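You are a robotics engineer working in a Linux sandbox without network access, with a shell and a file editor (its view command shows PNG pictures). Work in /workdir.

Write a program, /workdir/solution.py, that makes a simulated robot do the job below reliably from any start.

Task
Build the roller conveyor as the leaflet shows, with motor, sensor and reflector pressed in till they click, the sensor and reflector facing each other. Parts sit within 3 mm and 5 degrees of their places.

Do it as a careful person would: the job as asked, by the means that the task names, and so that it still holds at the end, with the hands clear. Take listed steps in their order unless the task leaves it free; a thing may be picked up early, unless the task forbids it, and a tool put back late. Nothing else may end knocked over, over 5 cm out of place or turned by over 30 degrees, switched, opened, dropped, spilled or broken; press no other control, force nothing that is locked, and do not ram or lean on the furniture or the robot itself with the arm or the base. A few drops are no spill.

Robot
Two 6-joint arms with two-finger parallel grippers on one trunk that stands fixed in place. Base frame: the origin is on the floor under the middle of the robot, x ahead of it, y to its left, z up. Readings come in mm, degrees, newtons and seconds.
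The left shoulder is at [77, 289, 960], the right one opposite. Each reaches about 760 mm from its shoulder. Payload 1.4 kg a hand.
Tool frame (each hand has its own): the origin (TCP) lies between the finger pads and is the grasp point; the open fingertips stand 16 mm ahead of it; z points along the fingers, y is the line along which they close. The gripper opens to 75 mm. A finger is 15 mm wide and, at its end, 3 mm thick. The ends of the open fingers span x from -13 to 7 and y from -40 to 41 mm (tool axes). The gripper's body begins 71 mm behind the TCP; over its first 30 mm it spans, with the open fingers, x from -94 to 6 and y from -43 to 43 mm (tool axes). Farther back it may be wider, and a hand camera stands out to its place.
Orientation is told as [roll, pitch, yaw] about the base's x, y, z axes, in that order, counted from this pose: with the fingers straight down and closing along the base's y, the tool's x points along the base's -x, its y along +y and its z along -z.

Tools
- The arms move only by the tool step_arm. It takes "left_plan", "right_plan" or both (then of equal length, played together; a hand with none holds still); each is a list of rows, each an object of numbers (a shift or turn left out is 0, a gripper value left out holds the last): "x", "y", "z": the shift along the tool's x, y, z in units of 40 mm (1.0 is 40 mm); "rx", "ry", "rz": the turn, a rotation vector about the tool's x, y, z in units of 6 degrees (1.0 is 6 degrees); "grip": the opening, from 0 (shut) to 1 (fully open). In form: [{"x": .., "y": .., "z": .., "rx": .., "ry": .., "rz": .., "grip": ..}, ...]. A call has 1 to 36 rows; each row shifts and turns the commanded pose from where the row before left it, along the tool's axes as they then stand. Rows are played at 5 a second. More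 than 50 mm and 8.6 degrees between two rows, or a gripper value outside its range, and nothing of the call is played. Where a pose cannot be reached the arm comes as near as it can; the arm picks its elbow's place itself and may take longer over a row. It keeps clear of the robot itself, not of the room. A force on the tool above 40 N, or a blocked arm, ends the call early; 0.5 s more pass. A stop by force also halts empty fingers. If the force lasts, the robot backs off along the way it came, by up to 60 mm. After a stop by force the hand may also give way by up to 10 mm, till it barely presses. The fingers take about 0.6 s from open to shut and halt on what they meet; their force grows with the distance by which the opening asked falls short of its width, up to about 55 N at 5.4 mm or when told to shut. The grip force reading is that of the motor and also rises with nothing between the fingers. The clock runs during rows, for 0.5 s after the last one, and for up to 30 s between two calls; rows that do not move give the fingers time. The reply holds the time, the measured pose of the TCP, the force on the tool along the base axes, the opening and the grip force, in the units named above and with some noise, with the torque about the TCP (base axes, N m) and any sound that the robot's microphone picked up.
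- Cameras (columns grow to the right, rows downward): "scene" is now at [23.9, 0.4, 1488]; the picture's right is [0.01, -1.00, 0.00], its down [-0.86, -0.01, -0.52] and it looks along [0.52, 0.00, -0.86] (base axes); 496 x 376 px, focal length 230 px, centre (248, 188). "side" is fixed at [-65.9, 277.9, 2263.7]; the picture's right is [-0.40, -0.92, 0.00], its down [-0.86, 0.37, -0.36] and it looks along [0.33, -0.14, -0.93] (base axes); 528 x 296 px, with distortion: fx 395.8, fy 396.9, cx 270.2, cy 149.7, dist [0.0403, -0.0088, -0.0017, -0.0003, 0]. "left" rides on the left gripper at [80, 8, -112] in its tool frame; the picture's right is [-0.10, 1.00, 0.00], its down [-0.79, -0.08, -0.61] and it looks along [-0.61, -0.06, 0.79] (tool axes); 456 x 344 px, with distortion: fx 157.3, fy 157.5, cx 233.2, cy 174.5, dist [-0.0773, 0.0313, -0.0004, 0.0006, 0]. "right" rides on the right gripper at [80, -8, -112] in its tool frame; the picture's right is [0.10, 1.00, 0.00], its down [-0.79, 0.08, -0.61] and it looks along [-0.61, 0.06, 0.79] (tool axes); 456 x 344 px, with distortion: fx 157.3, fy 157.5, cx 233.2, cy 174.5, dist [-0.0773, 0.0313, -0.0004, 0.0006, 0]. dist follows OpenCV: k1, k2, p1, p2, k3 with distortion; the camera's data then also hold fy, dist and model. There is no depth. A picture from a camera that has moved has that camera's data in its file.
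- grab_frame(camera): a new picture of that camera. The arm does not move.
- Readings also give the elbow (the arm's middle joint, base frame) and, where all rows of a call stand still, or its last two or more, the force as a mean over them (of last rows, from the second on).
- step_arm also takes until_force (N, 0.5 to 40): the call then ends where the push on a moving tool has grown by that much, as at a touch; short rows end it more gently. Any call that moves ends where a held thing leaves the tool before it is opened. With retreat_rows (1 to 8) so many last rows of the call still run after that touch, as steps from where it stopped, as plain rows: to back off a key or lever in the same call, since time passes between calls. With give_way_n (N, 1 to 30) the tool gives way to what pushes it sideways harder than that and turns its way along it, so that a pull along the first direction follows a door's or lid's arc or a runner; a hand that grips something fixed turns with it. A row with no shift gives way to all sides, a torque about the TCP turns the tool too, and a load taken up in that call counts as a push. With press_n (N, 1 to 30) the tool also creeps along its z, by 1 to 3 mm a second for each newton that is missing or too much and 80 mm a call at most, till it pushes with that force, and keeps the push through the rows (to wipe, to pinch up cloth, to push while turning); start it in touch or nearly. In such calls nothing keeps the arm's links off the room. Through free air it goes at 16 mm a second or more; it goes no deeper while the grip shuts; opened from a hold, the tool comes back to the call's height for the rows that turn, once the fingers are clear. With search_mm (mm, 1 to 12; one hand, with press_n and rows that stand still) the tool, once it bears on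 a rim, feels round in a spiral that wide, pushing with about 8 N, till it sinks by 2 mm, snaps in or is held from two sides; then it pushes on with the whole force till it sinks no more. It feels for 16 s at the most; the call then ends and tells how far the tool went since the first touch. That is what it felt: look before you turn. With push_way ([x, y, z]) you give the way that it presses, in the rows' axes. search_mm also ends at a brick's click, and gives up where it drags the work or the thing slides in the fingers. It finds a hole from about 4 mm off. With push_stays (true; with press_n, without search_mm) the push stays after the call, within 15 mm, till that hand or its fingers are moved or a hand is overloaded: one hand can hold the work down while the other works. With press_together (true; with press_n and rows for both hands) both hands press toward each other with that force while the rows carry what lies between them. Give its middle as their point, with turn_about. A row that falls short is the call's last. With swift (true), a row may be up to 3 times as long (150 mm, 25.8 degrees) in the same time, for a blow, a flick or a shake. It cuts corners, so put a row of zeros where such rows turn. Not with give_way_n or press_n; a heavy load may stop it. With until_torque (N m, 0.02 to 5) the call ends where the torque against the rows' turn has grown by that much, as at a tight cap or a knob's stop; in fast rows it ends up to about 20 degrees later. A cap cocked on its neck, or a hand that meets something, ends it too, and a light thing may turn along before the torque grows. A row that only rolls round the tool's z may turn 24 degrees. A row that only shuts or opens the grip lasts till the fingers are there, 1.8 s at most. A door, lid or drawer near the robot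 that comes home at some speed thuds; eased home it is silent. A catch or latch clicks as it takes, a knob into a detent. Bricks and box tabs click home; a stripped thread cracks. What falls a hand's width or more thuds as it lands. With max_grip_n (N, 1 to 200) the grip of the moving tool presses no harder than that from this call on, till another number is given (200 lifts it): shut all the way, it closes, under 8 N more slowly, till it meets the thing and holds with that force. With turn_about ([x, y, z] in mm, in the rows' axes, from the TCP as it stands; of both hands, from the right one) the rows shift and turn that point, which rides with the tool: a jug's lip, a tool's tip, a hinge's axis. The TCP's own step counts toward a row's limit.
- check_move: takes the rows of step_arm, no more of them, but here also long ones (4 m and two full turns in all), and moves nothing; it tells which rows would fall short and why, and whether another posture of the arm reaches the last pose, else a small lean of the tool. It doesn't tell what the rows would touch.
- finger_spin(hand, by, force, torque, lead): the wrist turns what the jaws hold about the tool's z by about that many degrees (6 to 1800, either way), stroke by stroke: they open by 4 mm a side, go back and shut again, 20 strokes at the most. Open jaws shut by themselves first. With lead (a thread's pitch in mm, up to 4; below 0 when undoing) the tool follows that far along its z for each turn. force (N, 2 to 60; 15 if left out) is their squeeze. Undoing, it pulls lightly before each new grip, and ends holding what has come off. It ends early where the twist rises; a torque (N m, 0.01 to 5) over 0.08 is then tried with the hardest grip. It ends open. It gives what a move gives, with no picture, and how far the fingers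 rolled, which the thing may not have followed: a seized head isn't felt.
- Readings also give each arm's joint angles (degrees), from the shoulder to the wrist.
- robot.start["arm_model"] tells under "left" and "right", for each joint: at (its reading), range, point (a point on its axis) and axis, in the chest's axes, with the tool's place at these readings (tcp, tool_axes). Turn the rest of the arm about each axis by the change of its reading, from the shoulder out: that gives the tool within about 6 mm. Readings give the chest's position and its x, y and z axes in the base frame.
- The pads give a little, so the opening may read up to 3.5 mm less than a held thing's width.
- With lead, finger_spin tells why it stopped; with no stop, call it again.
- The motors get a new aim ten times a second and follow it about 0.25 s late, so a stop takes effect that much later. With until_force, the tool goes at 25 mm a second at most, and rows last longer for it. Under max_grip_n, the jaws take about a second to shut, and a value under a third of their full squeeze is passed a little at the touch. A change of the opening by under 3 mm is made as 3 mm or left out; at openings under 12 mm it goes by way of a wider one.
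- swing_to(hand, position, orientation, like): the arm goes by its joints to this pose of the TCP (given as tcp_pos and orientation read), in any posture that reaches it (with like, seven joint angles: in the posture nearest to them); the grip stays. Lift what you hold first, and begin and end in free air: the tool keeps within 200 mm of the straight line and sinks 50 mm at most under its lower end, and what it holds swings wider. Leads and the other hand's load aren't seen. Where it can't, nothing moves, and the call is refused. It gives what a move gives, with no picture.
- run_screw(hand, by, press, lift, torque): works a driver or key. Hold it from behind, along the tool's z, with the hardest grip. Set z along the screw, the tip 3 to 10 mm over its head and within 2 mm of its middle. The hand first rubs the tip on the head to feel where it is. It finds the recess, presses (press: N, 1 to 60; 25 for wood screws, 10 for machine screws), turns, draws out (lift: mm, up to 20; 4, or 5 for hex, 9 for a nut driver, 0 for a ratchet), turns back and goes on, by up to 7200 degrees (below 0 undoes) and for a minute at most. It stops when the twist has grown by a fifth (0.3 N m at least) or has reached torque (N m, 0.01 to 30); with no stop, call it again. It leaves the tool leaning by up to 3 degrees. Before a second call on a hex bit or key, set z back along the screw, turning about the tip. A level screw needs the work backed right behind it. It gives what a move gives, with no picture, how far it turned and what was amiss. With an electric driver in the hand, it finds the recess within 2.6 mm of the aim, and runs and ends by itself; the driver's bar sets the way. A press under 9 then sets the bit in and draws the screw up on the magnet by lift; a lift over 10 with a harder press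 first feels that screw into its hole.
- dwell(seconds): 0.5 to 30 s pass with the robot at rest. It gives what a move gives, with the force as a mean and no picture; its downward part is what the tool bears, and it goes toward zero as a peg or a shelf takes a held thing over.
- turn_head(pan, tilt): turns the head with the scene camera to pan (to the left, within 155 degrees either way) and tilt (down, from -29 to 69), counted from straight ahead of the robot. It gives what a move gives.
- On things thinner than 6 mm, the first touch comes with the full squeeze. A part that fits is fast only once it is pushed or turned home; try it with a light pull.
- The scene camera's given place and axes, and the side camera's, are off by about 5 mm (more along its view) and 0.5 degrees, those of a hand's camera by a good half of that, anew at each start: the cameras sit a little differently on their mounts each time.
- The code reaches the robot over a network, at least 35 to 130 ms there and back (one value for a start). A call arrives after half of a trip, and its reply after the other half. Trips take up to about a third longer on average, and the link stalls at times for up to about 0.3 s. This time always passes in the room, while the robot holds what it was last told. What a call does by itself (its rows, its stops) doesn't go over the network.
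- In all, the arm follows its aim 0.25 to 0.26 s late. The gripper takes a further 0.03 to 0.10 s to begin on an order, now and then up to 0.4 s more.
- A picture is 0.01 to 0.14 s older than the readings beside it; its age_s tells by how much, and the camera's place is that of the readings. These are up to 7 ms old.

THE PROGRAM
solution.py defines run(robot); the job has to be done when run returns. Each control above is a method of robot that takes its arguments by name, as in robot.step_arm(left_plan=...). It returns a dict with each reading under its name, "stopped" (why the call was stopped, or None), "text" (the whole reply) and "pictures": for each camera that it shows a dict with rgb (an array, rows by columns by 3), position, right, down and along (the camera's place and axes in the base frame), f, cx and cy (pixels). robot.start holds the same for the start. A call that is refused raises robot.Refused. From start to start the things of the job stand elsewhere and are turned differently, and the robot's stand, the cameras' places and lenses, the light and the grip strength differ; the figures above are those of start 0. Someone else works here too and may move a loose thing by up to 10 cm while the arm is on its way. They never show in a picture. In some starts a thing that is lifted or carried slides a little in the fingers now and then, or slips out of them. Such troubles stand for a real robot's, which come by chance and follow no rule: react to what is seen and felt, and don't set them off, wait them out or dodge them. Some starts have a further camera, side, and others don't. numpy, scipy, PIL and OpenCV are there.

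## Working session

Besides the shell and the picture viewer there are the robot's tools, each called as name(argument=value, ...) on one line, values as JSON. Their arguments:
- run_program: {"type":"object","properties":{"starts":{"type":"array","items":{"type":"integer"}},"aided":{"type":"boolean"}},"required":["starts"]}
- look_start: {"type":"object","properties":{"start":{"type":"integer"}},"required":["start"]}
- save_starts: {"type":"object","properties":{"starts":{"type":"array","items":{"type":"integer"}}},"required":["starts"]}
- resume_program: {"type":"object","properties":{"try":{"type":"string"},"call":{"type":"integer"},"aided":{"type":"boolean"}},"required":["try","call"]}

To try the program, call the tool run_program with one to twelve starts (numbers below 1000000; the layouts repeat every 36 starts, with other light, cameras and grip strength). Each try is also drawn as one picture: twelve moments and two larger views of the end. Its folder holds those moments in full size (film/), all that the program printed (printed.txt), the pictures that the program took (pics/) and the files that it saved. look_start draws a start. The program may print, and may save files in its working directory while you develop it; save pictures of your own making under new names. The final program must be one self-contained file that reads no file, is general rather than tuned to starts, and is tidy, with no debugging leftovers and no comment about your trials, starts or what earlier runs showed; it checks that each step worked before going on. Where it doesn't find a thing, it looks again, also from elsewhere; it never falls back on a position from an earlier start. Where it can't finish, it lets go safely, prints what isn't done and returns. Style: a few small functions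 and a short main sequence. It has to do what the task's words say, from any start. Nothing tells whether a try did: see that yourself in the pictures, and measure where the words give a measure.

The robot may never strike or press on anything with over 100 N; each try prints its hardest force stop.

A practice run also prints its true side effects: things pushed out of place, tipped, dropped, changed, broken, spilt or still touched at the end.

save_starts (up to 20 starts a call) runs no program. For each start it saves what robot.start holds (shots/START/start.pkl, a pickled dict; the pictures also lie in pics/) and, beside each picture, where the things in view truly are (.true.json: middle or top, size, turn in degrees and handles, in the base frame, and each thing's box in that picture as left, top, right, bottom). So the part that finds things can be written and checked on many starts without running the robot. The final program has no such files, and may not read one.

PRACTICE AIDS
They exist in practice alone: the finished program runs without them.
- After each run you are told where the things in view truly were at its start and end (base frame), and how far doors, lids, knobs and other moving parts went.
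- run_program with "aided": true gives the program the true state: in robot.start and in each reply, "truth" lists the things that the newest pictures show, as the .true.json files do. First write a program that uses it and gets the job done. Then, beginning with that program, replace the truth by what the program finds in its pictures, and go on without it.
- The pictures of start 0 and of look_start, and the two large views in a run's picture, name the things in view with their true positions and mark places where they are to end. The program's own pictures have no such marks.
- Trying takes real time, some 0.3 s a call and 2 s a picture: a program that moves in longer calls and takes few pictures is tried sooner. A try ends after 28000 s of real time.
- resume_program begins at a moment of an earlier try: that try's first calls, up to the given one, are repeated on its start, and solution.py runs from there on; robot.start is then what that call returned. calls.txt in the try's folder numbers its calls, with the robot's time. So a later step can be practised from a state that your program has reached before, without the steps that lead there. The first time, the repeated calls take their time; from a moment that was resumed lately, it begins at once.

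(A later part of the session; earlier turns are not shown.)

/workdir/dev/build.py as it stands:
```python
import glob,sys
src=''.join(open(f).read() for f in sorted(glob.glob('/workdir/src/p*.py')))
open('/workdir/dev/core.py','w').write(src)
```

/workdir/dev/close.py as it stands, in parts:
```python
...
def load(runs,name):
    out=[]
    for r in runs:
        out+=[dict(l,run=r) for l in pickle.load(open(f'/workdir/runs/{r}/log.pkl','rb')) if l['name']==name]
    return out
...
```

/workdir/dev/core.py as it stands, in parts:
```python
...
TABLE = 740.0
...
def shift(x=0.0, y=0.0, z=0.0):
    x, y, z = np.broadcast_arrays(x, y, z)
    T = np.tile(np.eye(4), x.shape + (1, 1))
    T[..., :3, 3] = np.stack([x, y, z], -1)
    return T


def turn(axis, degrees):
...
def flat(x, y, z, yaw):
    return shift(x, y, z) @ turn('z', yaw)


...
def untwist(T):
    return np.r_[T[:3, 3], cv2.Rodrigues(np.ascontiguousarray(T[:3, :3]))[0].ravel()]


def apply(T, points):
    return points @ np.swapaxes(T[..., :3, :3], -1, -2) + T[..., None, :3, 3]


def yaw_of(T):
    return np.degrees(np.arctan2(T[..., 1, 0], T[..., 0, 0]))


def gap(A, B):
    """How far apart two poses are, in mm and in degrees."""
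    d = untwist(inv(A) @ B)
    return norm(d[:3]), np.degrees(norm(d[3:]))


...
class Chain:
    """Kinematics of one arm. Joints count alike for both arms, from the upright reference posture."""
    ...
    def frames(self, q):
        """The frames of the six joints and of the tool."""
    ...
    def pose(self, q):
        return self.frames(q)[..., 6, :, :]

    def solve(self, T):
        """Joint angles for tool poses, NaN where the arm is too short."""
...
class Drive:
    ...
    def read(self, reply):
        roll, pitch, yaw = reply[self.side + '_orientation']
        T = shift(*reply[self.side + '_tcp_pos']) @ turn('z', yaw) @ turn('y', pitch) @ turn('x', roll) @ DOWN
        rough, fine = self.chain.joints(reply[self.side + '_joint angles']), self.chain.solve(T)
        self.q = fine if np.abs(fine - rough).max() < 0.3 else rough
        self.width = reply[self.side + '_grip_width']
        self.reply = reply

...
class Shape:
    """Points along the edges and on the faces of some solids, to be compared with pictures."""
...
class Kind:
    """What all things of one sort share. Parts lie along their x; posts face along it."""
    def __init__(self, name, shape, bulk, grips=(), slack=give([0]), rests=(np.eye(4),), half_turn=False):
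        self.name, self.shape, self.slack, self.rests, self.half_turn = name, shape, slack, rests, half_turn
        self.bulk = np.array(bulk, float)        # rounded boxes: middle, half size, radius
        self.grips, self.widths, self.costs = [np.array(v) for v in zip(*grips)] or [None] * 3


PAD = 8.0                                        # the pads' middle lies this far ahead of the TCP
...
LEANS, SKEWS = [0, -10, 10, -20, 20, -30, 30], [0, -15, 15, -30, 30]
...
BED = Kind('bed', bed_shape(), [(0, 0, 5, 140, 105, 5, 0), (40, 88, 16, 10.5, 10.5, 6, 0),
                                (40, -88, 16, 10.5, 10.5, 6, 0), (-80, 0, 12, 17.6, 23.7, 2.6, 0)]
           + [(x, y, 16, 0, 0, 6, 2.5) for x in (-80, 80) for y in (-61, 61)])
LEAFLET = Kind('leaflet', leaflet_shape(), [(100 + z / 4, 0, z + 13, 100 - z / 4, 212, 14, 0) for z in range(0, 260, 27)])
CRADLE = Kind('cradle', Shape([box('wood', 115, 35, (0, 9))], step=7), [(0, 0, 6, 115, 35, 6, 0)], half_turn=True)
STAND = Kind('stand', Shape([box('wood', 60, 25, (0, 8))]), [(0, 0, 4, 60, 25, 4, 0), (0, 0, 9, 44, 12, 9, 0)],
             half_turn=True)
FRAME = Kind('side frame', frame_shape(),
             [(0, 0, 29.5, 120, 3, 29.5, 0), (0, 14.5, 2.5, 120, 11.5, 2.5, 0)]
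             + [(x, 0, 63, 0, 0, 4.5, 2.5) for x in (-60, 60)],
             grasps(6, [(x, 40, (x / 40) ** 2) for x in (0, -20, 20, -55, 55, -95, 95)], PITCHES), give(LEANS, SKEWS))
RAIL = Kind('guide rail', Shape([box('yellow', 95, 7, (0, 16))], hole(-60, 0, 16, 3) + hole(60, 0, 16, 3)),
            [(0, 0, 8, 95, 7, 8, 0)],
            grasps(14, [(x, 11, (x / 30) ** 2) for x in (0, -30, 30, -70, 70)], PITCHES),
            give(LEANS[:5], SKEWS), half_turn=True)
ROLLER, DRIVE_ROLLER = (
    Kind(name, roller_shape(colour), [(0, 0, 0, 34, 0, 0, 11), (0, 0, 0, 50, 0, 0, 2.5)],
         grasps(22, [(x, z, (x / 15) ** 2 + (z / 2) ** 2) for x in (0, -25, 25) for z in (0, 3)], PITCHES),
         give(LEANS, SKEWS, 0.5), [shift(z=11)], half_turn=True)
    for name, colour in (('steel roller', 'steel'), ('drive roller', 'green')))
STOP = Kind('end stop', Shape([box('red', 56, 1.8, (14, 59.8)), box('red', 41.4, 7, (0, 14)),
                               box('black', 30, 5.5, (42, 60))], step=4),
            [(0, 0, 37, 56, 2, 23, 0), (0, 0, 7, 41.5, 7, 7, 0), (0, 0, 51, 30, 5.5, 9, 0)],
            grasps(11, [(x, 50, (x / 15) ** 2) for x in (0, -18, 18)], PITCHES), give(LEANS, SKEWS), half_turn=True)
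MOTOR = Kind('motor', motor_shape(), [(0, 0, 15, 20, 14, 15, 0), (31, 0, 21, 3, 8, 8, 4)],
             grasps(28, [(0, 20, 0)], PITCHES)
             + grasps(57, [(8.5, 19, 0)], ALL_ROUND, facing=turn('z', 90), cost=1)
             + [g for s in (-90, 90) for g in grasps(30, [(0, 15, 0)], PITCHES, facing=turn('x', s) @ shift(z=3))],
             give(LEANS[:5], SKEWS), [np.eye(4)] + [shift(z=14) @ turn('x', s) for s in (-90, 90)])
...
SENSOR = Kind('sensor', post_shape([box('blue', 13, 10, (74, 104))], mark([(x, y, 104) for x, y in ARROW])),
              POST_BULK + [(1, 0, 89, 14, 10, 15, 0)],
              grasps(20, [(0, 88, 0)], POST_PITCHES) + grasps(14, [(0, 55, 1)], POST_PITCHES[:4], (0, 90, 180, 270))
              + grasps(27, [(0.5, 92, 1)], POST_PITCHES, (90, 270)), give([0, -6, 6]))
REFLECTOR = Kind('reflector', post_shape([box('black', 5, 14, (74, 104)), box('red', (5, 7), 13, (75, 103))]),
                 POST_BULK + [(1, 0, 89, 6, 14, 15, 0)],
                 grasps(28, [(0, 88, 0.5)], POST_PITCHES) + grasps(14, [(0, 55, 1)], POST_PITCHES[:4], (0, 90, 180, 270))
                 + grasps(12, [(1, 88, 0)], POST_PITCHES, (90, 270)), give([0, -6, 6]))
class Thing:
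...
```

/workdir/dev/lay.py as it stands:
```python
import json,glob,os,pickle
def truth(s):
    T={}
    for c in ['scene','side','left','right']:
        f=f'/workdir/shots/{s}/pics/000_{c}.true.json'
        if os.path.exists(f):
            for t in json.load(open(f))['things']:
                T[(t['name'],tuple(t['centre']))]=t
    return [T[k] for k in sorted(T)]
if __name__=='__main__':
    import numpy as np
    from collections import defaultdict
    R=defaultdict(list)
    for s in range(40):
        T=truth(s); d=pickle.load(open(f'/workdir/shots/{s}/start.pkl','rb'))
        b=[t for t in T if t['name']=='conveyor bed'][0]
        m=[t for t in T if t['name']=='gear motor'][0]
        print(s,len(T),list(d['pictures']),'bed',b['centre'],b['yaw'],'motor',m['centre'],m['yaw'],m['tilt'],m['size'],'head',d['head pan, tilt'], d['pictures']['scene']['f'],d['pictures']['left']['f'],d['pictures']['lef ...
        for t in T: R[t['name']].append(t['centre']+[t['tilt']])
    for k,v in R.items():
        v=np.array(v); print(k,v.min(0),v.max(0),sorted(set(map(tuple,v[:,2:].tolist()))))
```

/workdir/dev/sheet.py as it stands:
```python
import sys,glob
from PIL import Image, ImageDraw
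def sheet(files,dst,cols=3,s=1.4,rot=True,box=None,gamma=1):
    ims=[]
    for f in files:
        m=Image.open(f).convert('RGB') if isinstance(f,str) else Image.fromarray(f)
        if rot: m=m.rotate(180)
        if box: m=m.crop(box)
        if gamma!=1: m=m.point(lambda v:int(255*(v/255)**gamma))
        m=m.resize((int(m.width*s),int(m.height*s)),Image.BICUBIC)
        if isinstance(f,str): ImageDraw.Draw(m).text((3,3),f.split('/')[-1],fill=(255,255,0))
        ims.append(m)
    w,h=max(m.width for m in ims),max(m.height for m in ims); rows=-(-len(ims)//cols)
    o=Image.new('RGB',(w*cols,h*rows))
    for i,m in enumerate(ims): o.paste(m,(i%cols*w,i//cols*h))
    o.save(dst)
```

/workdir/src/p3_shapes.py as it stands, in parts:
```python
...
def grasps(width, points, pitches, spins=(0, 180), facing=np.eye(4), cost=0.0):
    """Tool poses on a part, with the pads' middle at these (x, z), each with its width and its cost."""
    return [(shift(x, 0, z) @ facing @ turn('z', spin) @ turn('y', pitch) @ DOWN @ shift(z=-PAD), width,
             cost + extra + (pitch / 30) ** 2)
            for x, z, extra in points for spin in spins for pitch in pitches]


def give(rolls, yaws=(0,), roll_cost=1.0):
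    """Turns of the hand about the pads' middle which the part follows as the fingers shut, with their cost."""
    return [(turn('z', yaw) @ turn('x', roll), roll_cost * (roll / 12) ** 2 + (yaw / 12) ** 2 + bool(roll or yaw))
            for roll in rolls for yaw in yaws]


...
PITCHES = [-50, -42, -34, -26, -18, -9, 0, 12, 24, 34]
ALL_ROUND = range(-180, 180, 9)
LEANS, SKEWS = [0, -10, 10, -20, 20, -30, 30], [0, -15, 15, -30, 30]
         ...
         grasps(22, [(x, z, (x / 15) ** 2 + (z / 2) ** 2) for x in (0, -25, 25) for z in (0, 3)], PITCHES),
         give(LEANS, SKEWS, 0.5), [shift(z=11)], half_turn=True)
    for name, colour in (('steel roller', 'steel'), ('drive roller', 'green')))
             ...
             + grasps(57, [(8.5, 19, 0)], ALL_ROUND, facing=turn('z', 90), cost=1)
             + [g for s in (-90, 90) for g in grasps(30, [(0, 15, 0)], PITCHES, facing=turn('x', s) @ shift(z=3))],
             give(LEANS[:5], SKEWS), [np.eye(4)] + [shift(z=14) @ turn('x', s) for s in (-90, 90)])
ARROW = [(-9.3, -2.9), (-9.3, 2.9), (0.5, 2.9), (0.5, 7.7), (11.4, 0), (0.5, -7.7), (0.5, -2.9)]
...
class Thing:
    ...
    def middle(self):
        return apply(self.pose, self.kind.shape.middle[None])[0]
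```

```bash
cd /workdir; cat > src/p4_plan.py <<'EOF'
# ---------------------------------------------------------------- where a hand can go

FINGER = [(14.5, -7, 3), (8, -12, 4.3), (0, -16, 5.7), (-11, -24, 7.7), (-23, -35, 12.5), (-36, -49, 18), (-48, -72, 23)]
SWEPT = 4.0                                      # room, in mm, that the bulky parts of an arm keep


def finger_balls(opening):
    """Balls [x, y, z, radius] that fill the fingers; FINGER holds their z, back edge and thickness."""
    balls = np.array([(x, side, z, thick / 2) for z, back, thick in FINGER for side in (-1, 1)
                      for x in np.linspace(back + thick / 2, 5.5 - thick / 2, int((5 - back) / max(thick, 7)) + 2)])
    balls = np.tile(balls, np.shape(opening) + (1, 1))
    balls[..., 1] *= np.expand_dims(opening, -1) / 2 + balls[..., 3]
    return balls


BODY_BALLS = np.array([(x, y, z, 13) for x in range(-84, 0, 20) for y in (-32, -11, 11, 32) for z in (-68, -92)]
                      + [(80, 0, -112, 20), (55, 0, -120, 14), (30, 0, -120, 14), (-44, 0, -130, 45)], float)


def moved(T, balls):
    centres = apply(T, balls[..., :3])
    return np.concatenate([centres, np.broadcast_to(balls[..., 3:], centres.shape[:-1] + (1,))], -1)


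def arm_balls(chain, q, opening):
    """Balls that fill the arm from the elbow to the fingertips."""
    F = chain.frames(q)
    links = [moved(F[..., 2, :, :], np.array([(x, 0, 60.0, 45) for x in range(60, 250, 45)])),
             moved(F[..., 4, :, :], np.array([(0, 0, 0.0, 42), (45, 0, 0, 38)])), moved(F[..., 6, :, :], BODY_BALLS)]
    links = np.concatenate(links, -2) + [0, 0, 0, SWEPT]
    return np.concatenate([links, moved(F[..., 6, :, :], finger_balls(opening))], -2)


def clearance(balls, things, floor=TABLE):
    """The least gap from each set of balls to the table and these things, if it is under 40 mm."""
    P, r = balls[..., :3].reshape(-1, 3), balls[..., 3].ravel()
    gaps = np.minimum(P[:, 2] - floor - r, 40)
    for thing in things:
        local, bulk = apply(inv(thing.pose), P), thing.kind.bulk
        reach = (np.abs(bulk[:, :3]) + bulk[:, 3:6] + bulk[:, 6:]).max(0)
        near = np.flatnonzero((np.abs(local) - reach).max(1) - r < gaps)
        for box in bulk:
            d = np.abs(local[near] - box[:3]) - box[3:6]
            gaps[near] = np.minimum(gaps[near], norm(np.maximum(d, 0), axis=1) + np.minimum(d.max(1), 0) - box[6] - r[near])
    return gaps.reshape(balls.shape[:-1]).min(-1)


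def strain(chain, q):
    """Grows as joints come near their limits or the arm gets straight; infinite beyond."""
    low = np.maximum(chain.low + 5, [-100, -35, -66, -180, -70, -180])
    room = np.minimum(q - low, np.minimum(chain.high - 5, [100, 100, 80, 0, 70, 180]) - q)
    cost = (np.maximum(1 - room / 18, 0) ** 2).sum(-1) * 4 + (q[..., 5] / 120) ** 2 / 2
    return np.where((room > 0).all(-1), cost, np.inf)


def effort(chain, poses, openings, things):
    """The cost of having the tool at these poses: strain, and nearness to things."""
    q = chain.solve(poses).reshape(-1, 6)
    openings = np.broadcast_to(openings, poses.shape[:-2]).ravel()
    cost = strain(chain, q)
    reached = np.flatnonzero(np.isfinite(cost))
    for some in np.split(reached, range(500, len(reached), 500)):
        gaps = clearance(arm_balls(chain, q[some], openings[some]), things)
        cost[some] += np.where(gaps > 0.8, 3 * np.maximum(1 - gaps / 5, 0) ** 2, np.inf)
    return cost.reshape(poses.shape[:-2])


# ---------------------------------------------------------------- which grasp takes a part to its place

def opened(width, margin):
    return np.minimum(width + 2 * margin, 75)


def take_options(chain, part, things):
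    """For each grasp of the part: its cost, the tool's pose and the opening to come down with."""
    kind = part.kind
    best = np.full(len(kind.grips), np.inf)
    poses, openings = part.pose @ kind.grips, opened(kind.widths, 10)
    pads = part.pose @ kind.grips @ shift(z=PAD)
    about = shift(*pads[:, :3, 3].T) @ shift(*-part.pose[:3, 3]) @ part.pose
    for slack, extra in sorted(kind.slack, key=lambda option: option[1]):
        tools = about @ slack @ inv(about) @ part.pose @ kind.grips
        for margin, penalty in ((10, 0), (5, 1)):
            worth = np.flatnonzero(best > extra + penalty)
            wide = opened(kind.widths, margin + np.degrees(norm(untwist(slack))) / 3)
            cost = np.full(len(best), np.inf)
            cost[worth] = effort(chain, tools[worth], wide[worth], things + [part]) + extra + penalty
            better = cost < best
            best[better], poses[better], openings[better] = cost[better], tools[better], wide[better]
    return best, poses, openings


def put_costs(chain, kind, places, things):
    """The cost of each grasp at each of these poses of the part."""
    return effort(chain, places[:, None] @ kind.grips, opened(kind.widths, 4), things)


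def free_places(part, things, count=7):
    """Poses in which the part could be set down for a new grasp, spread over the free table."""
    x, y = (v.ravel() for v in np.mgrid[250:561:15, -480:481:15])
    gaps = clearance(np.stack([x, y, 0 * x + TABLE + 10, 0 * x + 80], -1)[:, None], things, 0) + 80
    spots = []
    for _ in range(count):
        best = gaps.argmax()
        spots.append((x[best], y[best]))
        gaps = np.where(np.hypot(x - x[best], y - y[best]) < 110, -np.inf, gaps)
    rests = [r for r in part.kind.rests if r[2, 2] > 0.9 or abs(r[2, 1] - part.pose[2, 1]) < 0.3]
    places = np.array([flat(*spot, TABLE, yaw) @ rest for spot in spots for rest in rests for yaw in range(0, 360, 30)])
    return places[clearance(moved(places, part.kind.balls), things, 0) > 15]


def plan_move(chains, part, seats, things, regrasp=True):
    """The cheapest first move toward one of the seats: cost, arm, grasp, tool pose, opening, place, and whether
    that place is the seat. Where no grasp suits both ends, the part goes by way of one or two spots on the table."""
    kind = part.kind
    takes = [take_options(chain, part, things) for chain in chains]
    first = np.array([take[0] for take in takes]) + kind.costs
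    places, puts = seats, np.stack([put_costs(chain, kind, seats, things) for chain in chains], 1)
    if regrasp and (first + puts).min() > REGRASP + 3:
        spots = free_places(part, things)
        there = np.stack([put_costs(chain, kind, spots, things) for chain in chains], 1)
        onward = (there + kind.costs + puts.min(0)).min((1, 2)) + REGRASP
        twice = (there + kind.costs + (there + onward[:, None, None]).min(0)).min((1, 2)) + REGRASP
        places, puts = np.r_[seats, spots], np.r_[puts, there + np.minimum(onward, twice)[:, None, None]]
    total = first + puts
    place, arm, grasp = np.unravel_index(total.argmin(), total.shape)
    return total.min(), arm, grasp, takes[arm][1][grasp], takes[arm][2][grasp], places[place], place < len(seats)


REGRASP = 6.0

EOF
python - <<'EOF'
import re
p='/workdir/src/p3_shapes.py'; s=open(p).read()
s=s.replace("""        self.grips, self.widths""","""        self.balls = np.c_[shape.points[::4], np.zeros(len(shape.points[::4]))]
        self.grips, self.widths""")
s=s.replace("""CRADLE = Kind(""","""MOUNT = Kind('mount', Shape([box('black', 160, 430, (0, 70))], step=60), [(0, 0, 35, 165, 430, 38, 0)])
CRADLE = Kind(""")
open(p,'w').write(s)
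EOF
cat > dev/aid.py <<'EOF'
from core import *
KINDS={'conveyor bed':BED,'drive roller':DRIVE_ROLLER,'steel roller':ROLLER,'end stop':STOP,'gear motor':MOTOR,'guide rail':RAIL,'light sensor':SENSOR,'reflector':REFLECTOR,'post stand':STAND,'roller cradle':CRADLE,'side frame':FRAME}
def thing_of(t,side=1):
    k=KINDS.get(t['name'],LEAFLET); c=t['centre']; z=t['foot_top_z'][0]; y=t['yaw']
    if k in(ROLLER,DRIVE_ROLLER): T=flat(*c,y+90)
    elif k is FRAME: T=flat(c[0],c[1],z,y+180)@shift(y=-11.5)
    elif k is MOTOR:
        T=flat(*c,y+90)@turn('x',side*t['tilt'])@shift(-8.5,0,-17)
    elif k in(STOP,SENSOR,REFLECTOR): T=flat(c[0],c[1],z,y+90)
    elif k is LEAFLET: T=flat(c[0],c[1],740,y+90)@shift(-96)
    else: T=flat(c[0],c[1],z,y)
    return Thing(k,T)
def things_of(truth,side=1): return [thing_of(t,side) for t in truth]
EOF
cat > dev/pl1.py <<'EOF'
import sys,pickle,time
from aid import *
from lay import truth
def seats_of(kind,T):
    S=[T]+[T@turn('z',180)]*kind.half_turn
    if kind in(ROLLER,DRIVE_ROLLER): S=[s@turn('x',r) for s in S for r in LEANS]
    return np.array(S)
ORDER=[(MOTOR,flat(-80,0,10,90)),(FRAME,flat(0,46,10,0)),(FRAME,flat(0,-46,10,180)),(DRIVE_ROLLER,flat(-80,0,55.2,90))]+[(ROLLER,flat(x,0,55.2,90)) for x in(-40,0,40,80)]+[(RAIL,flat(0,y,68.8,0)) for y in(46,-46)]+[(STOP,flat(106,0,38.7,90)),(SENSOR,flat(40,-88,10,90)),(REFLECTOR,flat(40,88,10,-90))]
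if __name__=='__main__':
  for s in range(int(sys.argv[1]),int(sys.argv[2])):
    d=pickle.load(open(f'../shots/{s}/start.pkl','rb')); chains=[Chain(d,h) for h in('left','right')]
    th=things_of(truth(s),1-2*(s%2)); bed=[t for t in th if t.kind is BED][0]
    if not any(t.kind is LEAFLET for t in th): th.append(Thing(LEAFLET,shift(600,20,740)))
    th.append(Thing(MOUNT,shift(0,0,820)))
    out=[]; t0=time.time()
    for kind,T in ORDER:
        S=seats_of(kind,bed.pose@T); txt=''
        C=[t for t in th if t.kind is kind and not t.fitted]
        if not C: out.append('-'); continue
        part=min(C,key=lambda p:plan_move(chains,p,S,[t for t in th if t is not p],False)[0]) if len(C)>1 else C[0]
        for i in range(4):
            c,a,g,tool,op,place,done=plan_move(chains,part,S,[t for t in th if t is not part])
            mm,dg=gap(tool,part.pose@kind.grips[g])
            txt+='LR'[a]+(f'{c:.0f}')+(f'^{dg:.0f}' if dg>1 else ''); part.pose=place
            if done or not np.isfinite(c): break
        part.pose=S[0]; part.fitted=True; out.append(txt)
    print(s,np.round(bed.pose[:2,3]),round(yaw_of(bed.pose)),' '.join(out),f'{time.time()-t0:.0f}s',flush=True)
EOF
python dev/build.py; cd dev; export OMP_NUM_THREADS=1 OPENBLAS_NUM_THREADS=1; timeout 500 python pl1.py 0 3
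```

```text
0 [445.  -1.] -85 R13L5 L1 L3^10 R1 R1 R1 R1 R3 L2 L1 R0 R0 R2 13s
1 [348.  99.] 172 R12^10R0 L0 L7L0 R4 R1 R1 R1 R15^15R1 L1 L1 R0 L4^6 R1 17s
2 [425.  52.] -99 L7^20 L0 L7L0 R4 L0 R1 R3 R10^18 L1 L1 R0 R0 R1 12s
```

```bash
cd /workdir/dev; export OMP_NUM_THREADS=1 OPENBLAS_NUM_THREADS=1; (timeout 550 python pl1.py 3 20 > /tmp/a.txt 2>&1 &); timeout 550 python pl1.py 20 36 > /tmp/b.txt 2>&1; sleep 20; cat /tmp/a.txt /tmp/b.txt
```

```text
3 [438.  58.] -89 R13R5^10 L0 L8^25 R4 L1 R1 R1 R1 L1 L1 R1 R0 R5^6 12s
4 [512. 184.] -95 R24R12^10L1 L1 L5^10 R8L1 L1 L4 R5 R4 L2 L1 R1 R2 R8L1 18s
5 [372.  32.] 168 R21^18R5^10 L0 L4^15 R1 R1 R1 R1 R3 L1 L1 R0 R2 R0 14s
6 [377. 101.] -92 R21R13^10R2 L0 L0 L1 R1 R3 L6^10 R17^15R1 L1 L1 R0 R0 R1 19s
7 [468. 194.] -2 R14^20L0 L0 L9L1 L2 L1 R3 R11^30 Linf L1 L1 R15L8^10 R2 L8 15s
8 [431. 117.] 92 R11^10R0 L1 L0 R3 R1 L1 R2 L5 L1 L1 R10L0 L8L0 R1 14s
9 [405. 108.] -82 R13R5^10 L0 L2^10 L4 L1 R1 R3 R3 L1 L12^15 R0 R0 R8R2 16s
10 [403. 130.] -9 R11R5 L2 L0 R4 L1 R1 R5 R10R2 L1 L1 R6^15 R0 L8^6 17s
11 [432. 131.] -175 L12^10L1 L1 L1 R5 L1 R1 R1 R1 L1 L1 R0 R5 R0 15s
12 [489.  67.] -85 R12^10L0 L1 L4^20 R3 L1 R1 R4 R4 L2 L1 R0 R0 R9L2 16s
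13 [274. 180.] -93 L4^10 L0 L7L0 L3^15 R1 R5^10 R11L1 R10R1 L1 L1 R0 R1 R7R1 15s
14 [515.  98.] -92 R16^18L4 L1 L3 L1 L1 L1 R1 R4 L3 L1 R1 R0 R8L2 13s
15 [494. -32.] 98 R8^20 L1 L2 Linf R1 R1 R4 R4 R1 L3 R1 R8L1 R1 12s
16 [385.  33.] 178 L21L12^10L0 L0 L7L0 R3 R1 R1 R1 R3 L1 L1 R1 R2 R0 16s
17 [454. 113.] -167 Linf L0 L3^10 L1 R1 R4 L5 Linf L1 L1 R0 L2 R1 15s
18 [446.  79.] -89 L7^20 L0 L1 L1 R1 L1 R3 R11^18 L1 L1 R0 R0 R6^6 13s
20 [394.  43.] -96 R13^10R1 L0 L1 R7^18 R1 R1 R3 R3 L1 L1 R0 R0 R5^6 17s
21 [459. 127.] -169 Linf L0 L4^10 R5 R1 R1 R1 R3 L1 L1 R1 L3 R1 14s
22 [424.  65.] -86 L6^10 L0 L0 R4 L1 R1 R1 R3 L1 L1 R0 R0 R3 11s
23 [512.  57.] -95 Linf L2 L9^25 R4 L1 R1 R4 R6^15 L4 L1 R0 R0 R9R3 13s
24 [517. 199.] -86 L1 L1 L1 L1 L1 L3 R5 Linf L2 L1 R2 R2 R8L1 12s
25 [457.  45.] -12 R23^10R11^10R0 L0 L2^10 R3 R1 R1 R2 R3 L1 L1 R2 R0 R8^6 13s
26 [341. 115.] 151 R20R11^10R0 L1 L4^15 R4 R1 L4 R4 R10^18 L1 L1 R0 R8R2 R1 22s
27 [520. 163.] -91 Linf L1 L2^10 L9^15 L1 L1 R2 R2 L2 L1 R1 R1 R8L1 10s
28 [490.  15.] 177 L13^10L3 L1 L2^10 R3 R1 R3 R3 R5 L2 L1 R1 R7L0 R1 13s
29 [418. 132.] -85 R23R5^10 L0 L1 R5 L0 L1 R1 R3 L1 L1 R0 R0 R9^6 12s
30 [369.  29.] -92 R15^20R0 L0 L0 R6^10 R1 R1 R5^10 R7^10 L1 L1 R0 R0 R1 17s
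31 [443.  -8.] 157 R11^10R1 L3^15 L11^10R1 R1 R0 R4 R6^15 R14^30 L1 L1 R0 R6^6 R1 14s
32 [431. 158.] -86 L12^10L0 L0 L11^25 L1 R2 L3 R3 Linf L1 L1 R0 R0 L10L1 18s
33 [406.  57.] 155 R6^10 L0 L0 R4 R1 R1 R1 R4 L1 L1 R0 R7R1 R0 13s
34 [389.  -1.] 159 R1 L0 L0 R3 R0 R1 R1 R3 L1 L1 R0 R7R1 R1 14s
35 [485. -55.] -92 R1 L5^15 L1 R1 R1 R3 R6^15 R11^18 R2 L2 R0 R0 R2 11s
```

```bash
cd /workdir/dev; export OMP_NUM_THREADS=1 OPENBLAS_NUM_THREADS=1; python - <<'EOF'
from aid import *
from lay import truth
for s in range(36):
    for t in things_of(truth(s),1-2*(s%2)):
        if t.kind in (MOTOR,ROLLER,DRIVE_ROLLER,FRAME,STOP):
            m=t.middle; d=[m[:2]-b for b in([60,300],[60,-300])]; k=np.argmin([norm(x) for x in d]); r=norm(d[k])
            rel=(yaw_of(t.pose)-np.degrees(np.arctan2(d[k][1],d[k][0]))+180)%360-180
            if r>585: print(s,t.kind.name,m.round(),'LR'[k],'r',round(r),'rel yaw',round(rel),'up',t.pose[2,2].round(1))
EOF
```

```text
0 motor [ 641. -377.  754.] R r 586 rel yaw 61 up 0.0
0 side frame [644. 374. 775.] L r 589 rel yaw -71 up 1.0
2 steel roller [ 696. -230.  751.] R r 640 rel yaw 166 up 1.0
3 side frame [695. 440. 775.] L r 650 rel yaw -50 up 1.0
4 side frame [609. 537. 775.] L r 598 rel yaw 64 up 1.0
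5 motor [ 648. -335.  754.] R r 589 rel yaw -80 up 0.0
7 side frame [694. 501. 775.] L r 665 rel yaw -14 up 1.0
7 steel roller [ 668. -237.  751.] R r 611 rel yaw -77 up 1.0
10 side frame [678. 398. 775.] L r 626 rel yaw -22 up 1.0
12 motor [ 669. -264.  754.] R r 610 rel yaw -92 up 0.0
13 steel roller [ 628. -127.  751.] R r 594 rel yaw 149 up 1.0
14 motor [ 726. -323.  754.] R r 666 rel yaw 44 up 0.0
14 side frame [725. 411. 775.] L r 674 rel yaw 154 up 1.0
15 drive roller [ 674. -469.  751.] R r 637 rel yaw 91 up 1.0
15 side frame [663. 314. 775.] L r 603 rel yaw 30 up 1.0
16 drive roller [ 702. -272.  751.] R r 643 rel yaw -22 up 1.0
17 steel roller [ 708. -277.  751.] R r 648 rel yaw -83 up 1.0
18 side frame [672. 385. 775.] L r 618 rel yaw -161 up 1.0
18 steel roller [ 703. -248.  751.] R r 645 rel yaw -119 up 1.0
19 side frame [605. 588. 775.] L r 616 rel yaw 174 up 1.0
21 end stop [ 655. -283.  770.] R r 595 rel yaw -27 up 1.0
21 motor [ 669. -208.  754.] R r 616 rel yaw -74 up 0.0
21 side frame [633. 548. 775.] L r 624 rel yaw 57 up 1.0
22 steel roller [ 678. -184.  751.] R r 629 rel yaw 152 up 1.0
23 side frame [696. 449. 775.] L r 653 rel yaw 106 up 1.0
23 steel roller [ 707. -328.  751.] R r 648 rel yaw -165 up 1.0
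24 motor [591.  16. 757.] L r 602 rel yaw 34 up 1.0
24 side frame [624. 504. 775.] L r 600 rel yaw -180 up 1.0
24 steel roller [ 710. -179.  751.] R r 661 rel yaw 2 up 1.0
25 motor [ 661. -289.  754.] R r 601 rel yaw 126 up 0.0
27 motor [ 626. -110.  754.] R r 597 rel yaw -178 up 0.0
28 steel roller [ 719. -264.  751.] R r 660 rel yaw 15 up 1.0
29 side frame [670. 388. 775.] L r 616 rel yaw -164 up 1.0
31 side frame [703. 390. 775.] L r 649 rel yaw 133 up 1.0
31 steel roller [ 656. -470.  751.] R r 620 rel yaw 60 up 1.0
31 steel roller [ 707. -290.  751.] R r 647 rel yaw 114 up 1.0
32 side frame [668. 569. 775.] L r 665 rel yaw 45 up 1.0
35 steel roller [ 668. -355.  751.] R r 610 rel yaw 98 up 1.0
35 steel roller [ 691. -463.  751.] R r 652 rel yaw -23 up 1.0
```

```bash
cd /workdir/dev; export OMP_NUM_THREADS=1 OPENBLAS_NUM_THREADS=1; python - <<'EOF'
from aid import *
from lay import truth
import pickle
from sheet import sheet
ims=[]
for s in (17,21,23,27,24,32):
    d=pickle.load(open(f'../shots/{s}/start.pkl','rb')); im=d['pictures']['scene']['rgb']; h,w=im.shape[:2]
    ims.append(np.ascontiguousarray(im[h//2-130:h//2+80,w//2-110:w//2+190]))
    print(s,[(t['name'][:9],t['centre'][:2],t['yaw']) for t in truth(s) if t['name'] in('gear motor','steel roller') or 'leaf' in t['name']])
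sheet(ims,'/workdir/view/a.png',cols=2,s=2.4,rot=False)
for s in range(40):
    for t in truth(s):
        if t['name'] not in KINDS: print(s,t)
EOF
```

```text
17 [('gear moto', [585.0, -107.0], -81.0), ('steel rol', [405.0, -248.0], -93.0), ('steel rol', [415.0, -72.0], -93.0), ('steel rol', [427.0, -472.0], 5.0), ('steel rol', [708.0, -277.0], -171.0)]
21 [('gear moto', [669.0, -208.0], -155.0), ('steel rol', [296.0, -151.0], -12.0), ('steel rol', [319.0, -378.0], -140.0), ('steel rol', [414.0, -142.0], -94.0), ('steel rol', [506.0, -111.0], 178.0)]
23 [('gear moto', [627.0, -216.0], 34.0), ('steel rol', [296.0, -295.0], 169.0), ('steel rol', [315.0, -41.0], -153.0), ('steel rol', [432.0, -182.0], -88.0), ('steel rol', [707.0, -328.0], 103.0)]
27 [('gear moto', [626.0, -110.0], 111.0), ('steel rol', [303.0, 13.0], 27.0), ('steel rol', [321.0, -171.0], -172.0), ('steel rol', [488.0, -366.0], 22.0), ('steel rol', [598.0, -329.0], 93.0)]
24 [('gear moto', [591.0, 16.0], -84.0), ('steel rol', [284.0, 56.0], -3.0), ('steel rol', [391.0, -260.0], -80.0), ('steel rol', [466.0, -135.0], 176.0), ('steel rol', [710.0, -179.0], -77.0)]
32 [('gear moto', [250.0, 88.0], -74.0), ('steel rol', [375.0, -41.0], -87.0), ('steel rol', [377.0, -85.0], -87.0), ('steel rol', [481.0, -341.0], 141.0), ('steel rol', [614.0, -138.0], -173.0)]
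9 {'name': 'conveyor leaflet', 'centre': [683.0, 101.0, 873.0], 'size': [420.0, 193.0, 265.0], 'yaw': -84.0, 'tilt': 0, 'foot_top_z': [740.0, 1005.0], 'box': [312, 199, 526, 326]}
13 {'name': 'conveyor leaflet', 'centre': [670.0, 151.0, 873.0], 'size': [420.0, 193.0, 265.0], 'yaw': -92.0, 'tilt': 0, 'foot_top_z': [740.0, 1005.0], 'box': [323, 206, 556, 358]}
22 {'name': 'conveyor leaflet', 'centre': [707.0, 122.0, 873.0], 'size': [420.0, 193.0, 265.0], 'yaw': -80.0, 'tilt': 0, 'foot_top_z': [740.0, 1005.0], 'box': [322, 223, 521, 358]}
29 {'name': 'conveyor leaflet', 'centre': [699.0, 74.0, 873.0], 'size': [420.0, 193.0, 265.0], 'yaw': -84.0, 'tilt': 0, 'foot_top_z': [740.0, 1005.0], 'box': [325, 207, 684, 419]}
39 {'name': 'conveyor leaflet', 'centre': [718.0, -43.0, 873.0], 'size': [420.0, 193.0, 265.0], 'yaw': -79.0, 'tilt': 0, 'foot_top_z': [740.0, 1005.0], 'box': [285, 227, 437, 339]}
```

View /workdir/view/a.png

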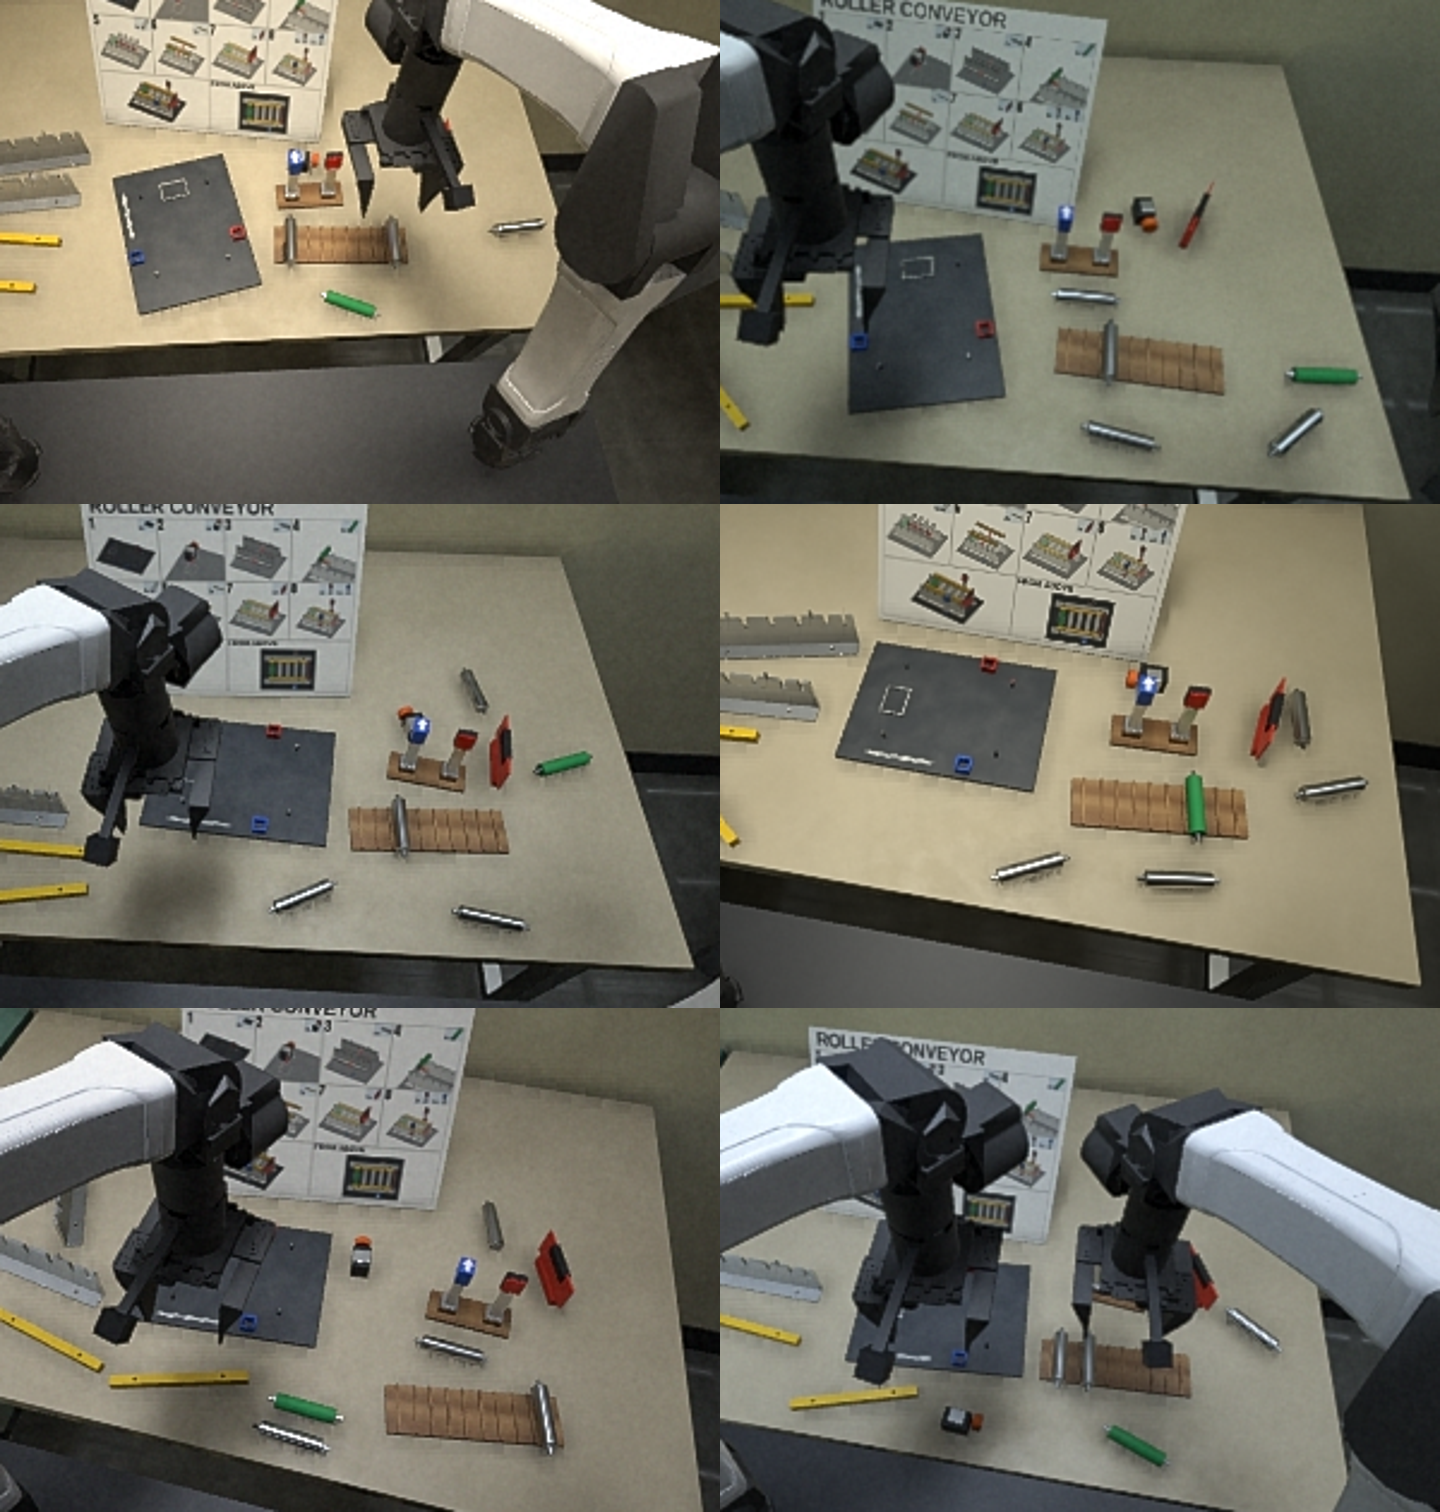

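```bash
cd /workdir; python - <<'EOF'
p='/workdir/src/p3_shapes.py'; s=open(p).read()
s=s.replace("give(LEANS, SKEWS, 0.5)","give(LEANS, SKEWS + [-45, 45], 0.5)")
s=s.replace("grasps(30, [(0, 15, 0)], PITCHES, facing=turn('x', s) @ shift(z=3))],","grasps(30, [(0, 3, 0)], PITCHES, facing=shift(z=15) @ turn('x', s))],")
s=s.replace("grasps(30, [(0, 15, 0)], PITCHES, facing=turn('x', s) @ shift(z=3))]","XX")
s=s.replace("give(LEANS[:5], SKEWS), [np.eye(4)] + [shift(z=14) @ turn('x', s) for s in (-90, 90)])","give(LEANS[:5], SKEWS + [-45, 45]), [np.eye(4)] + [shift(z=14) @ turn('x', s) for s in (-90, 90)])")
open(p,'w').write(s)
EOF
grep -n "def grasps" -A6 src/p3_shapes.py; grep -n "^MOTOR" -A6 src/p3_shapes.py
```

```text
149:def grasps(width, points, pitches, spins=(0, 180), facing=np.eye(4), cost=0.0):
150-    """Tool poses on a part, with the pads' middle at these (x, z), each with its width and its cost."""
151-    return [(shift(x, 0, z) @ facing @ turn('z', spin) @ turn('y', pitch) @ DOWN @ shift(z=-PAD), width,
152-             cost + extra + (pitch / 30) ** 2)
153-            for x, z, extra in points for spin in spins for pitch in pitches]
154-
155-
205:MOTOR = Kind('motor', motor_shape(), [(0, 0, 15, 20, 14, 15, 0), (31, 0, 21, 3, 8, 8, 4)],
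206-             grasps(28, [(0, 20, 0)], PITCHES)
207-             + grasps(57, [(8.5, 19, 0)], ALL_ROUND, facing=turn('z', 90), cost=1)
208-             + [g for s in (-90, 90) for g in grasps(30, [(0, 3, 0)], PITCHES, facing=shift(z=15) @ turn('x', s))],
209-             give(LEANS[:5], SKEWS + [-45, 45]), [np.eye(4)] + [shift(z=14) @ turn('x', s) for s in (-90, 90)])
210-ARROW = [(-9.3, -2.9), (-9.3, 2.9), (0.5, 2.9), (0.5, 7.7), (11.4, 0), (0.5, -7.7), (0.5, -2.9)]
211-SENSOR = Kind('sensor', post_shape([box('blue', 13, 10, (74, 104))], mark([(x, y, 104) for x, y in ARROW])),
```

```bash
cd /workdir; python - <<'EOF'
p='/workdir/src/p3_shapes.py'; s=open(p).read()
s=s.replace("return [(shift(x, 0, z) @ facing @ turn('z', spin)","return [(facing @ shift(x, 0, z) @ turn('z', spin)")
s=s.replace("grasps(57, [(8.5, 19, 0)], ALL_ROUND, facing=turn('z', 90), cost=1)","grasps(57, [(0, 0, 1)], ALL_ROUND, facing=flat(8.5, 0, 19, 90))")
s=s.replace("facing=np.eye(4), cost=0.0):","facing=np.eye(4)):").replace("cost + extra + (pitch / 30) ** 2)","extra + (min(abs(pitch), 45) / 30) ** 2)")
open(p,'w').write(s)
p='/workdir/src/p4_plan.py'; s=open(p).read()
s=s.replace("about = shift(*pads[:, :3, 3].T) @ shift(*-part.pose[:3, 3]) @ part.pose","about = flat(*pads[:, :3, 3].T, yaw_of(part.pose))")
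s=s.replace("SWEPT = 4.0","SWEPT = 6.0")
s=s.replace("""REGRASP = 6.0
""","""REGRASP = 6.0


def in_the_way(chains, part, seats, things):
    \"\"\"The fewest loose parts whose going would bring this one within easy reach.\"\"\"
    loose = [t for t in things if t.kind.grips is not None and not t.fitted and t.kind.shape.middle[2] > 20]
    near = sorted(loose, key=lambda t: norm(t.middle - part.middle))[:3]
    options = [some for count in range(3) for some in itertools.combinations(near, count)]
    return min(options, key=lambda some: ASIDE * len(some) + min(
        (take_options(chain, part, [t for t in things if t not in some])[0] + part.kind.costs).min() for chain in chains))


ASIDE = 10.0
""")
open(p,'w').write(s)
p='/workdir/dev/pl1.py'; s=open(p).read()
s=s.replace("shift(600,20,740)","shift(max(bed.pose[0,3]+170,590),bed.pose[1,3],740)")
s=s.replace("""        for i in range(4):
""","""        oth=lambda p:[t for t in th if t is not p]
        if plan_move(chains,part,S,oth(part))[0]>12:
          for b in in_the_way(chains,part,S,oth(part)):
            c,a,g,tool,op,place,done=plan_move(chains,b,free_places(b,th),oth(b),False); b.pose=place; txt+=f'[{b.kind.name[:3]}{c:.0f}]'
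        for i in range(4):
""")
open(p,'w').write(s)
EOF
python dev/build.py; cd dev;  export OMP_NUM_THREADS=1 OPENBLAS_NUM_THREADS=1; (timeout 560 python pl1.py 0 18 > /tmp/a.txt 2>&1 &); timeout 560 python pl1.py 18 36 > /tmp/b.txt 2>&1; sleep 10; cat /tmp/a.txt /tmp/b.txt
```

```text
0 [445.  -1.] -85 R12L4 L1 L3^10 R1 R1 R1 R1 R3 L2 L1 R0 R0 R2 23s
1 [348.  99.] 172 R13^20R0 L0 L7L0 R4 R1 R1 R1 R16^10R1 L1 L1 R0 L3 R1 41s
2 [425.  52.] -99 L7^20 L0 L7L0 R4 L0 R1 R3 R3 L1 L1 R0 R0 R1 19s
3 [438.  58.] -89 L20^49 L0 L8^25 R4 L1 R1 R1 R1 L1 L1 R1 R0 R5^6 22s
4 [512. 184.] -95 L20^49 L1 L5^10 R8L1 L1 L4 R5 R4 L2 L1 R1 R2 R8L1 28s
5 [372.  32.] 168 Linf L0 L4^15 R1 R1 R1 R1 R3 L1 L1 R0 R2 R0 26s
6 [377. 101.] -92 Linf L0 L0 L1 R1 R3 R3 L7^10 L1 L1 R0 R0 R1 30s
7 [468. 194.] -2 R13^18L1 L0 L10L1 L2 L1 R3 R10^18 R14^30 L1 L1 R15L7^10 R2 L7 29s
8 [431. 117.] 92 R9^25 L1 L0 R3 R1 L1 R2 L5 L1 L1 R10L0 L8L0 R1 22s
9 [405. 108.] -82 Linf L0 L2^10 L4 L1 R1 R3 R3 L1 L16^30 R0 R0 R8R2 32s
10 [403. 130.] -9 R9^18 L3 L0 R4 L1 R1 R5 R9L1 L1 L1 R5^15 R0 L7^6 27s
11 [432. 131.] -175 R7^18 L1 L1 R5 L1 R1 R1 R1 L1 L1 R0 R5 R0 22s
12 [489.  67.] -85 R13L4 L1 L4^20 R4 L1 R1 R4 R4 L2 L1 R0 R0 R9L2 27s
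13 [274. 180.] -93 L4^10 L0 L7L0 R3 R1 R5^10 R14L1 R10R1 L1 L1 R0 R1 R7R1 27s
14 [515.  98.] -92 R21^30L4 L1 L3 L1 L1 L1 R1 R4 L3 L1 R1 R0 R8L2 21s
15 [494. -32.] 98 R12^10R1 L1 L2 R21^45 R1 R1 R4 R4 R1 L3 R1 R8L1 R1 25s
16 [385.  33.] 178 R15^25R1 L0 L7L0 R3 R1 R1 R1 R3 L1 L1 R1 R2 R0 27s
18 [446.  79.] -89 L8^20 L0 L1 L1 R1 L1 R3 R10^18 L1 L1 R0 R0 R6^6 23s
19 [458. 191.] -95 Linf L0 L2 L5 L1 L1 R1 R3 L1 L1 R1 L1 L8L1 23s
20 [394.  43.] -96 R13^10R2 L0 L1 R7^18 R1 R1 R3 R3 L1 L1 R0 R0 R5^6 31s
21 [459. 127.] -169 Linf L0 L4^10 R5 R1 R1 R1 R3 L1 L1 R1 L2 R1 22s
22 [424.  65.] -86 L5^10 L0 L0 R4 L1 R1 R1 R3 L1 L1 R0 R0 R3 19s
23 [512.  57.] -95 Linf L2 L8^25 R4 L1 R1 R4 R7^15 L4 L1 R0 R0 R9R2 23s
24 [517. 199.] -86 L1 L1 L1 L1 L1 L3 R4 R5 L2 L1 R2 R2 R8L1 18s
25 [457.  45.] -12 Linf L0 L2^10 R3 R1 R1 R2 R3 L1 L1 R2 R0 R6^6 21s
26 [341. 115.] 151 Linf L1 L4^15 R4 R1 L4 R4 R11R1 L1 L1 R0 R8R2 R1 40s
27 [520. 163.] -91 R27^49L1 L1 L2^10 L8 L1 L1 R2 R2 L2 L1 R1 R1 R8L1 19s
28 [490.  15.] 177 L13^10L3 L1 L2^10 R3 R1 R3 R4 R5 L2 L1 R1 R7L0 R1 24s
29 [418. 132.] -85 L9^25 L0 L1 R5 L0 L1 R1 R3 L1 L1 R0 R0 R9^6 21s
30 [369.  29.] -92 L16^18L4 L0 L0 R6^10 R1 R1 R5^10 L8^10 L1 L1 R0 R0 R1 35s
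31 [443.  -8.] 157 R12^18R1 L3^15 L11^10R1 R1 R0 R4 R6^15 R22^45 L1 L1 R0 R6^6 R1 27s
32 [431. 158.] -86 L12^10L0 L0 L11^25 L1 R2 L3 R3 R7^10 L1 L1 R0 R0 R9R2 32s
33 [406.  57.] 155 R6^10 L0 L0 R4 R1 R1 R1 R4 L1 L1 R0 R7R1 R0 22s
34 [389.  -1.] 159 L6^18 L0 L0 R3 R0 R1 R1 R3 L1 L1 R0 R7R1 R1 23s
35 [485. -55.] -92 R3^10 L5^15 L1 R1 R1 R3 R6^15 R10^18 R2 L2 R0 R0 R2 19s
```

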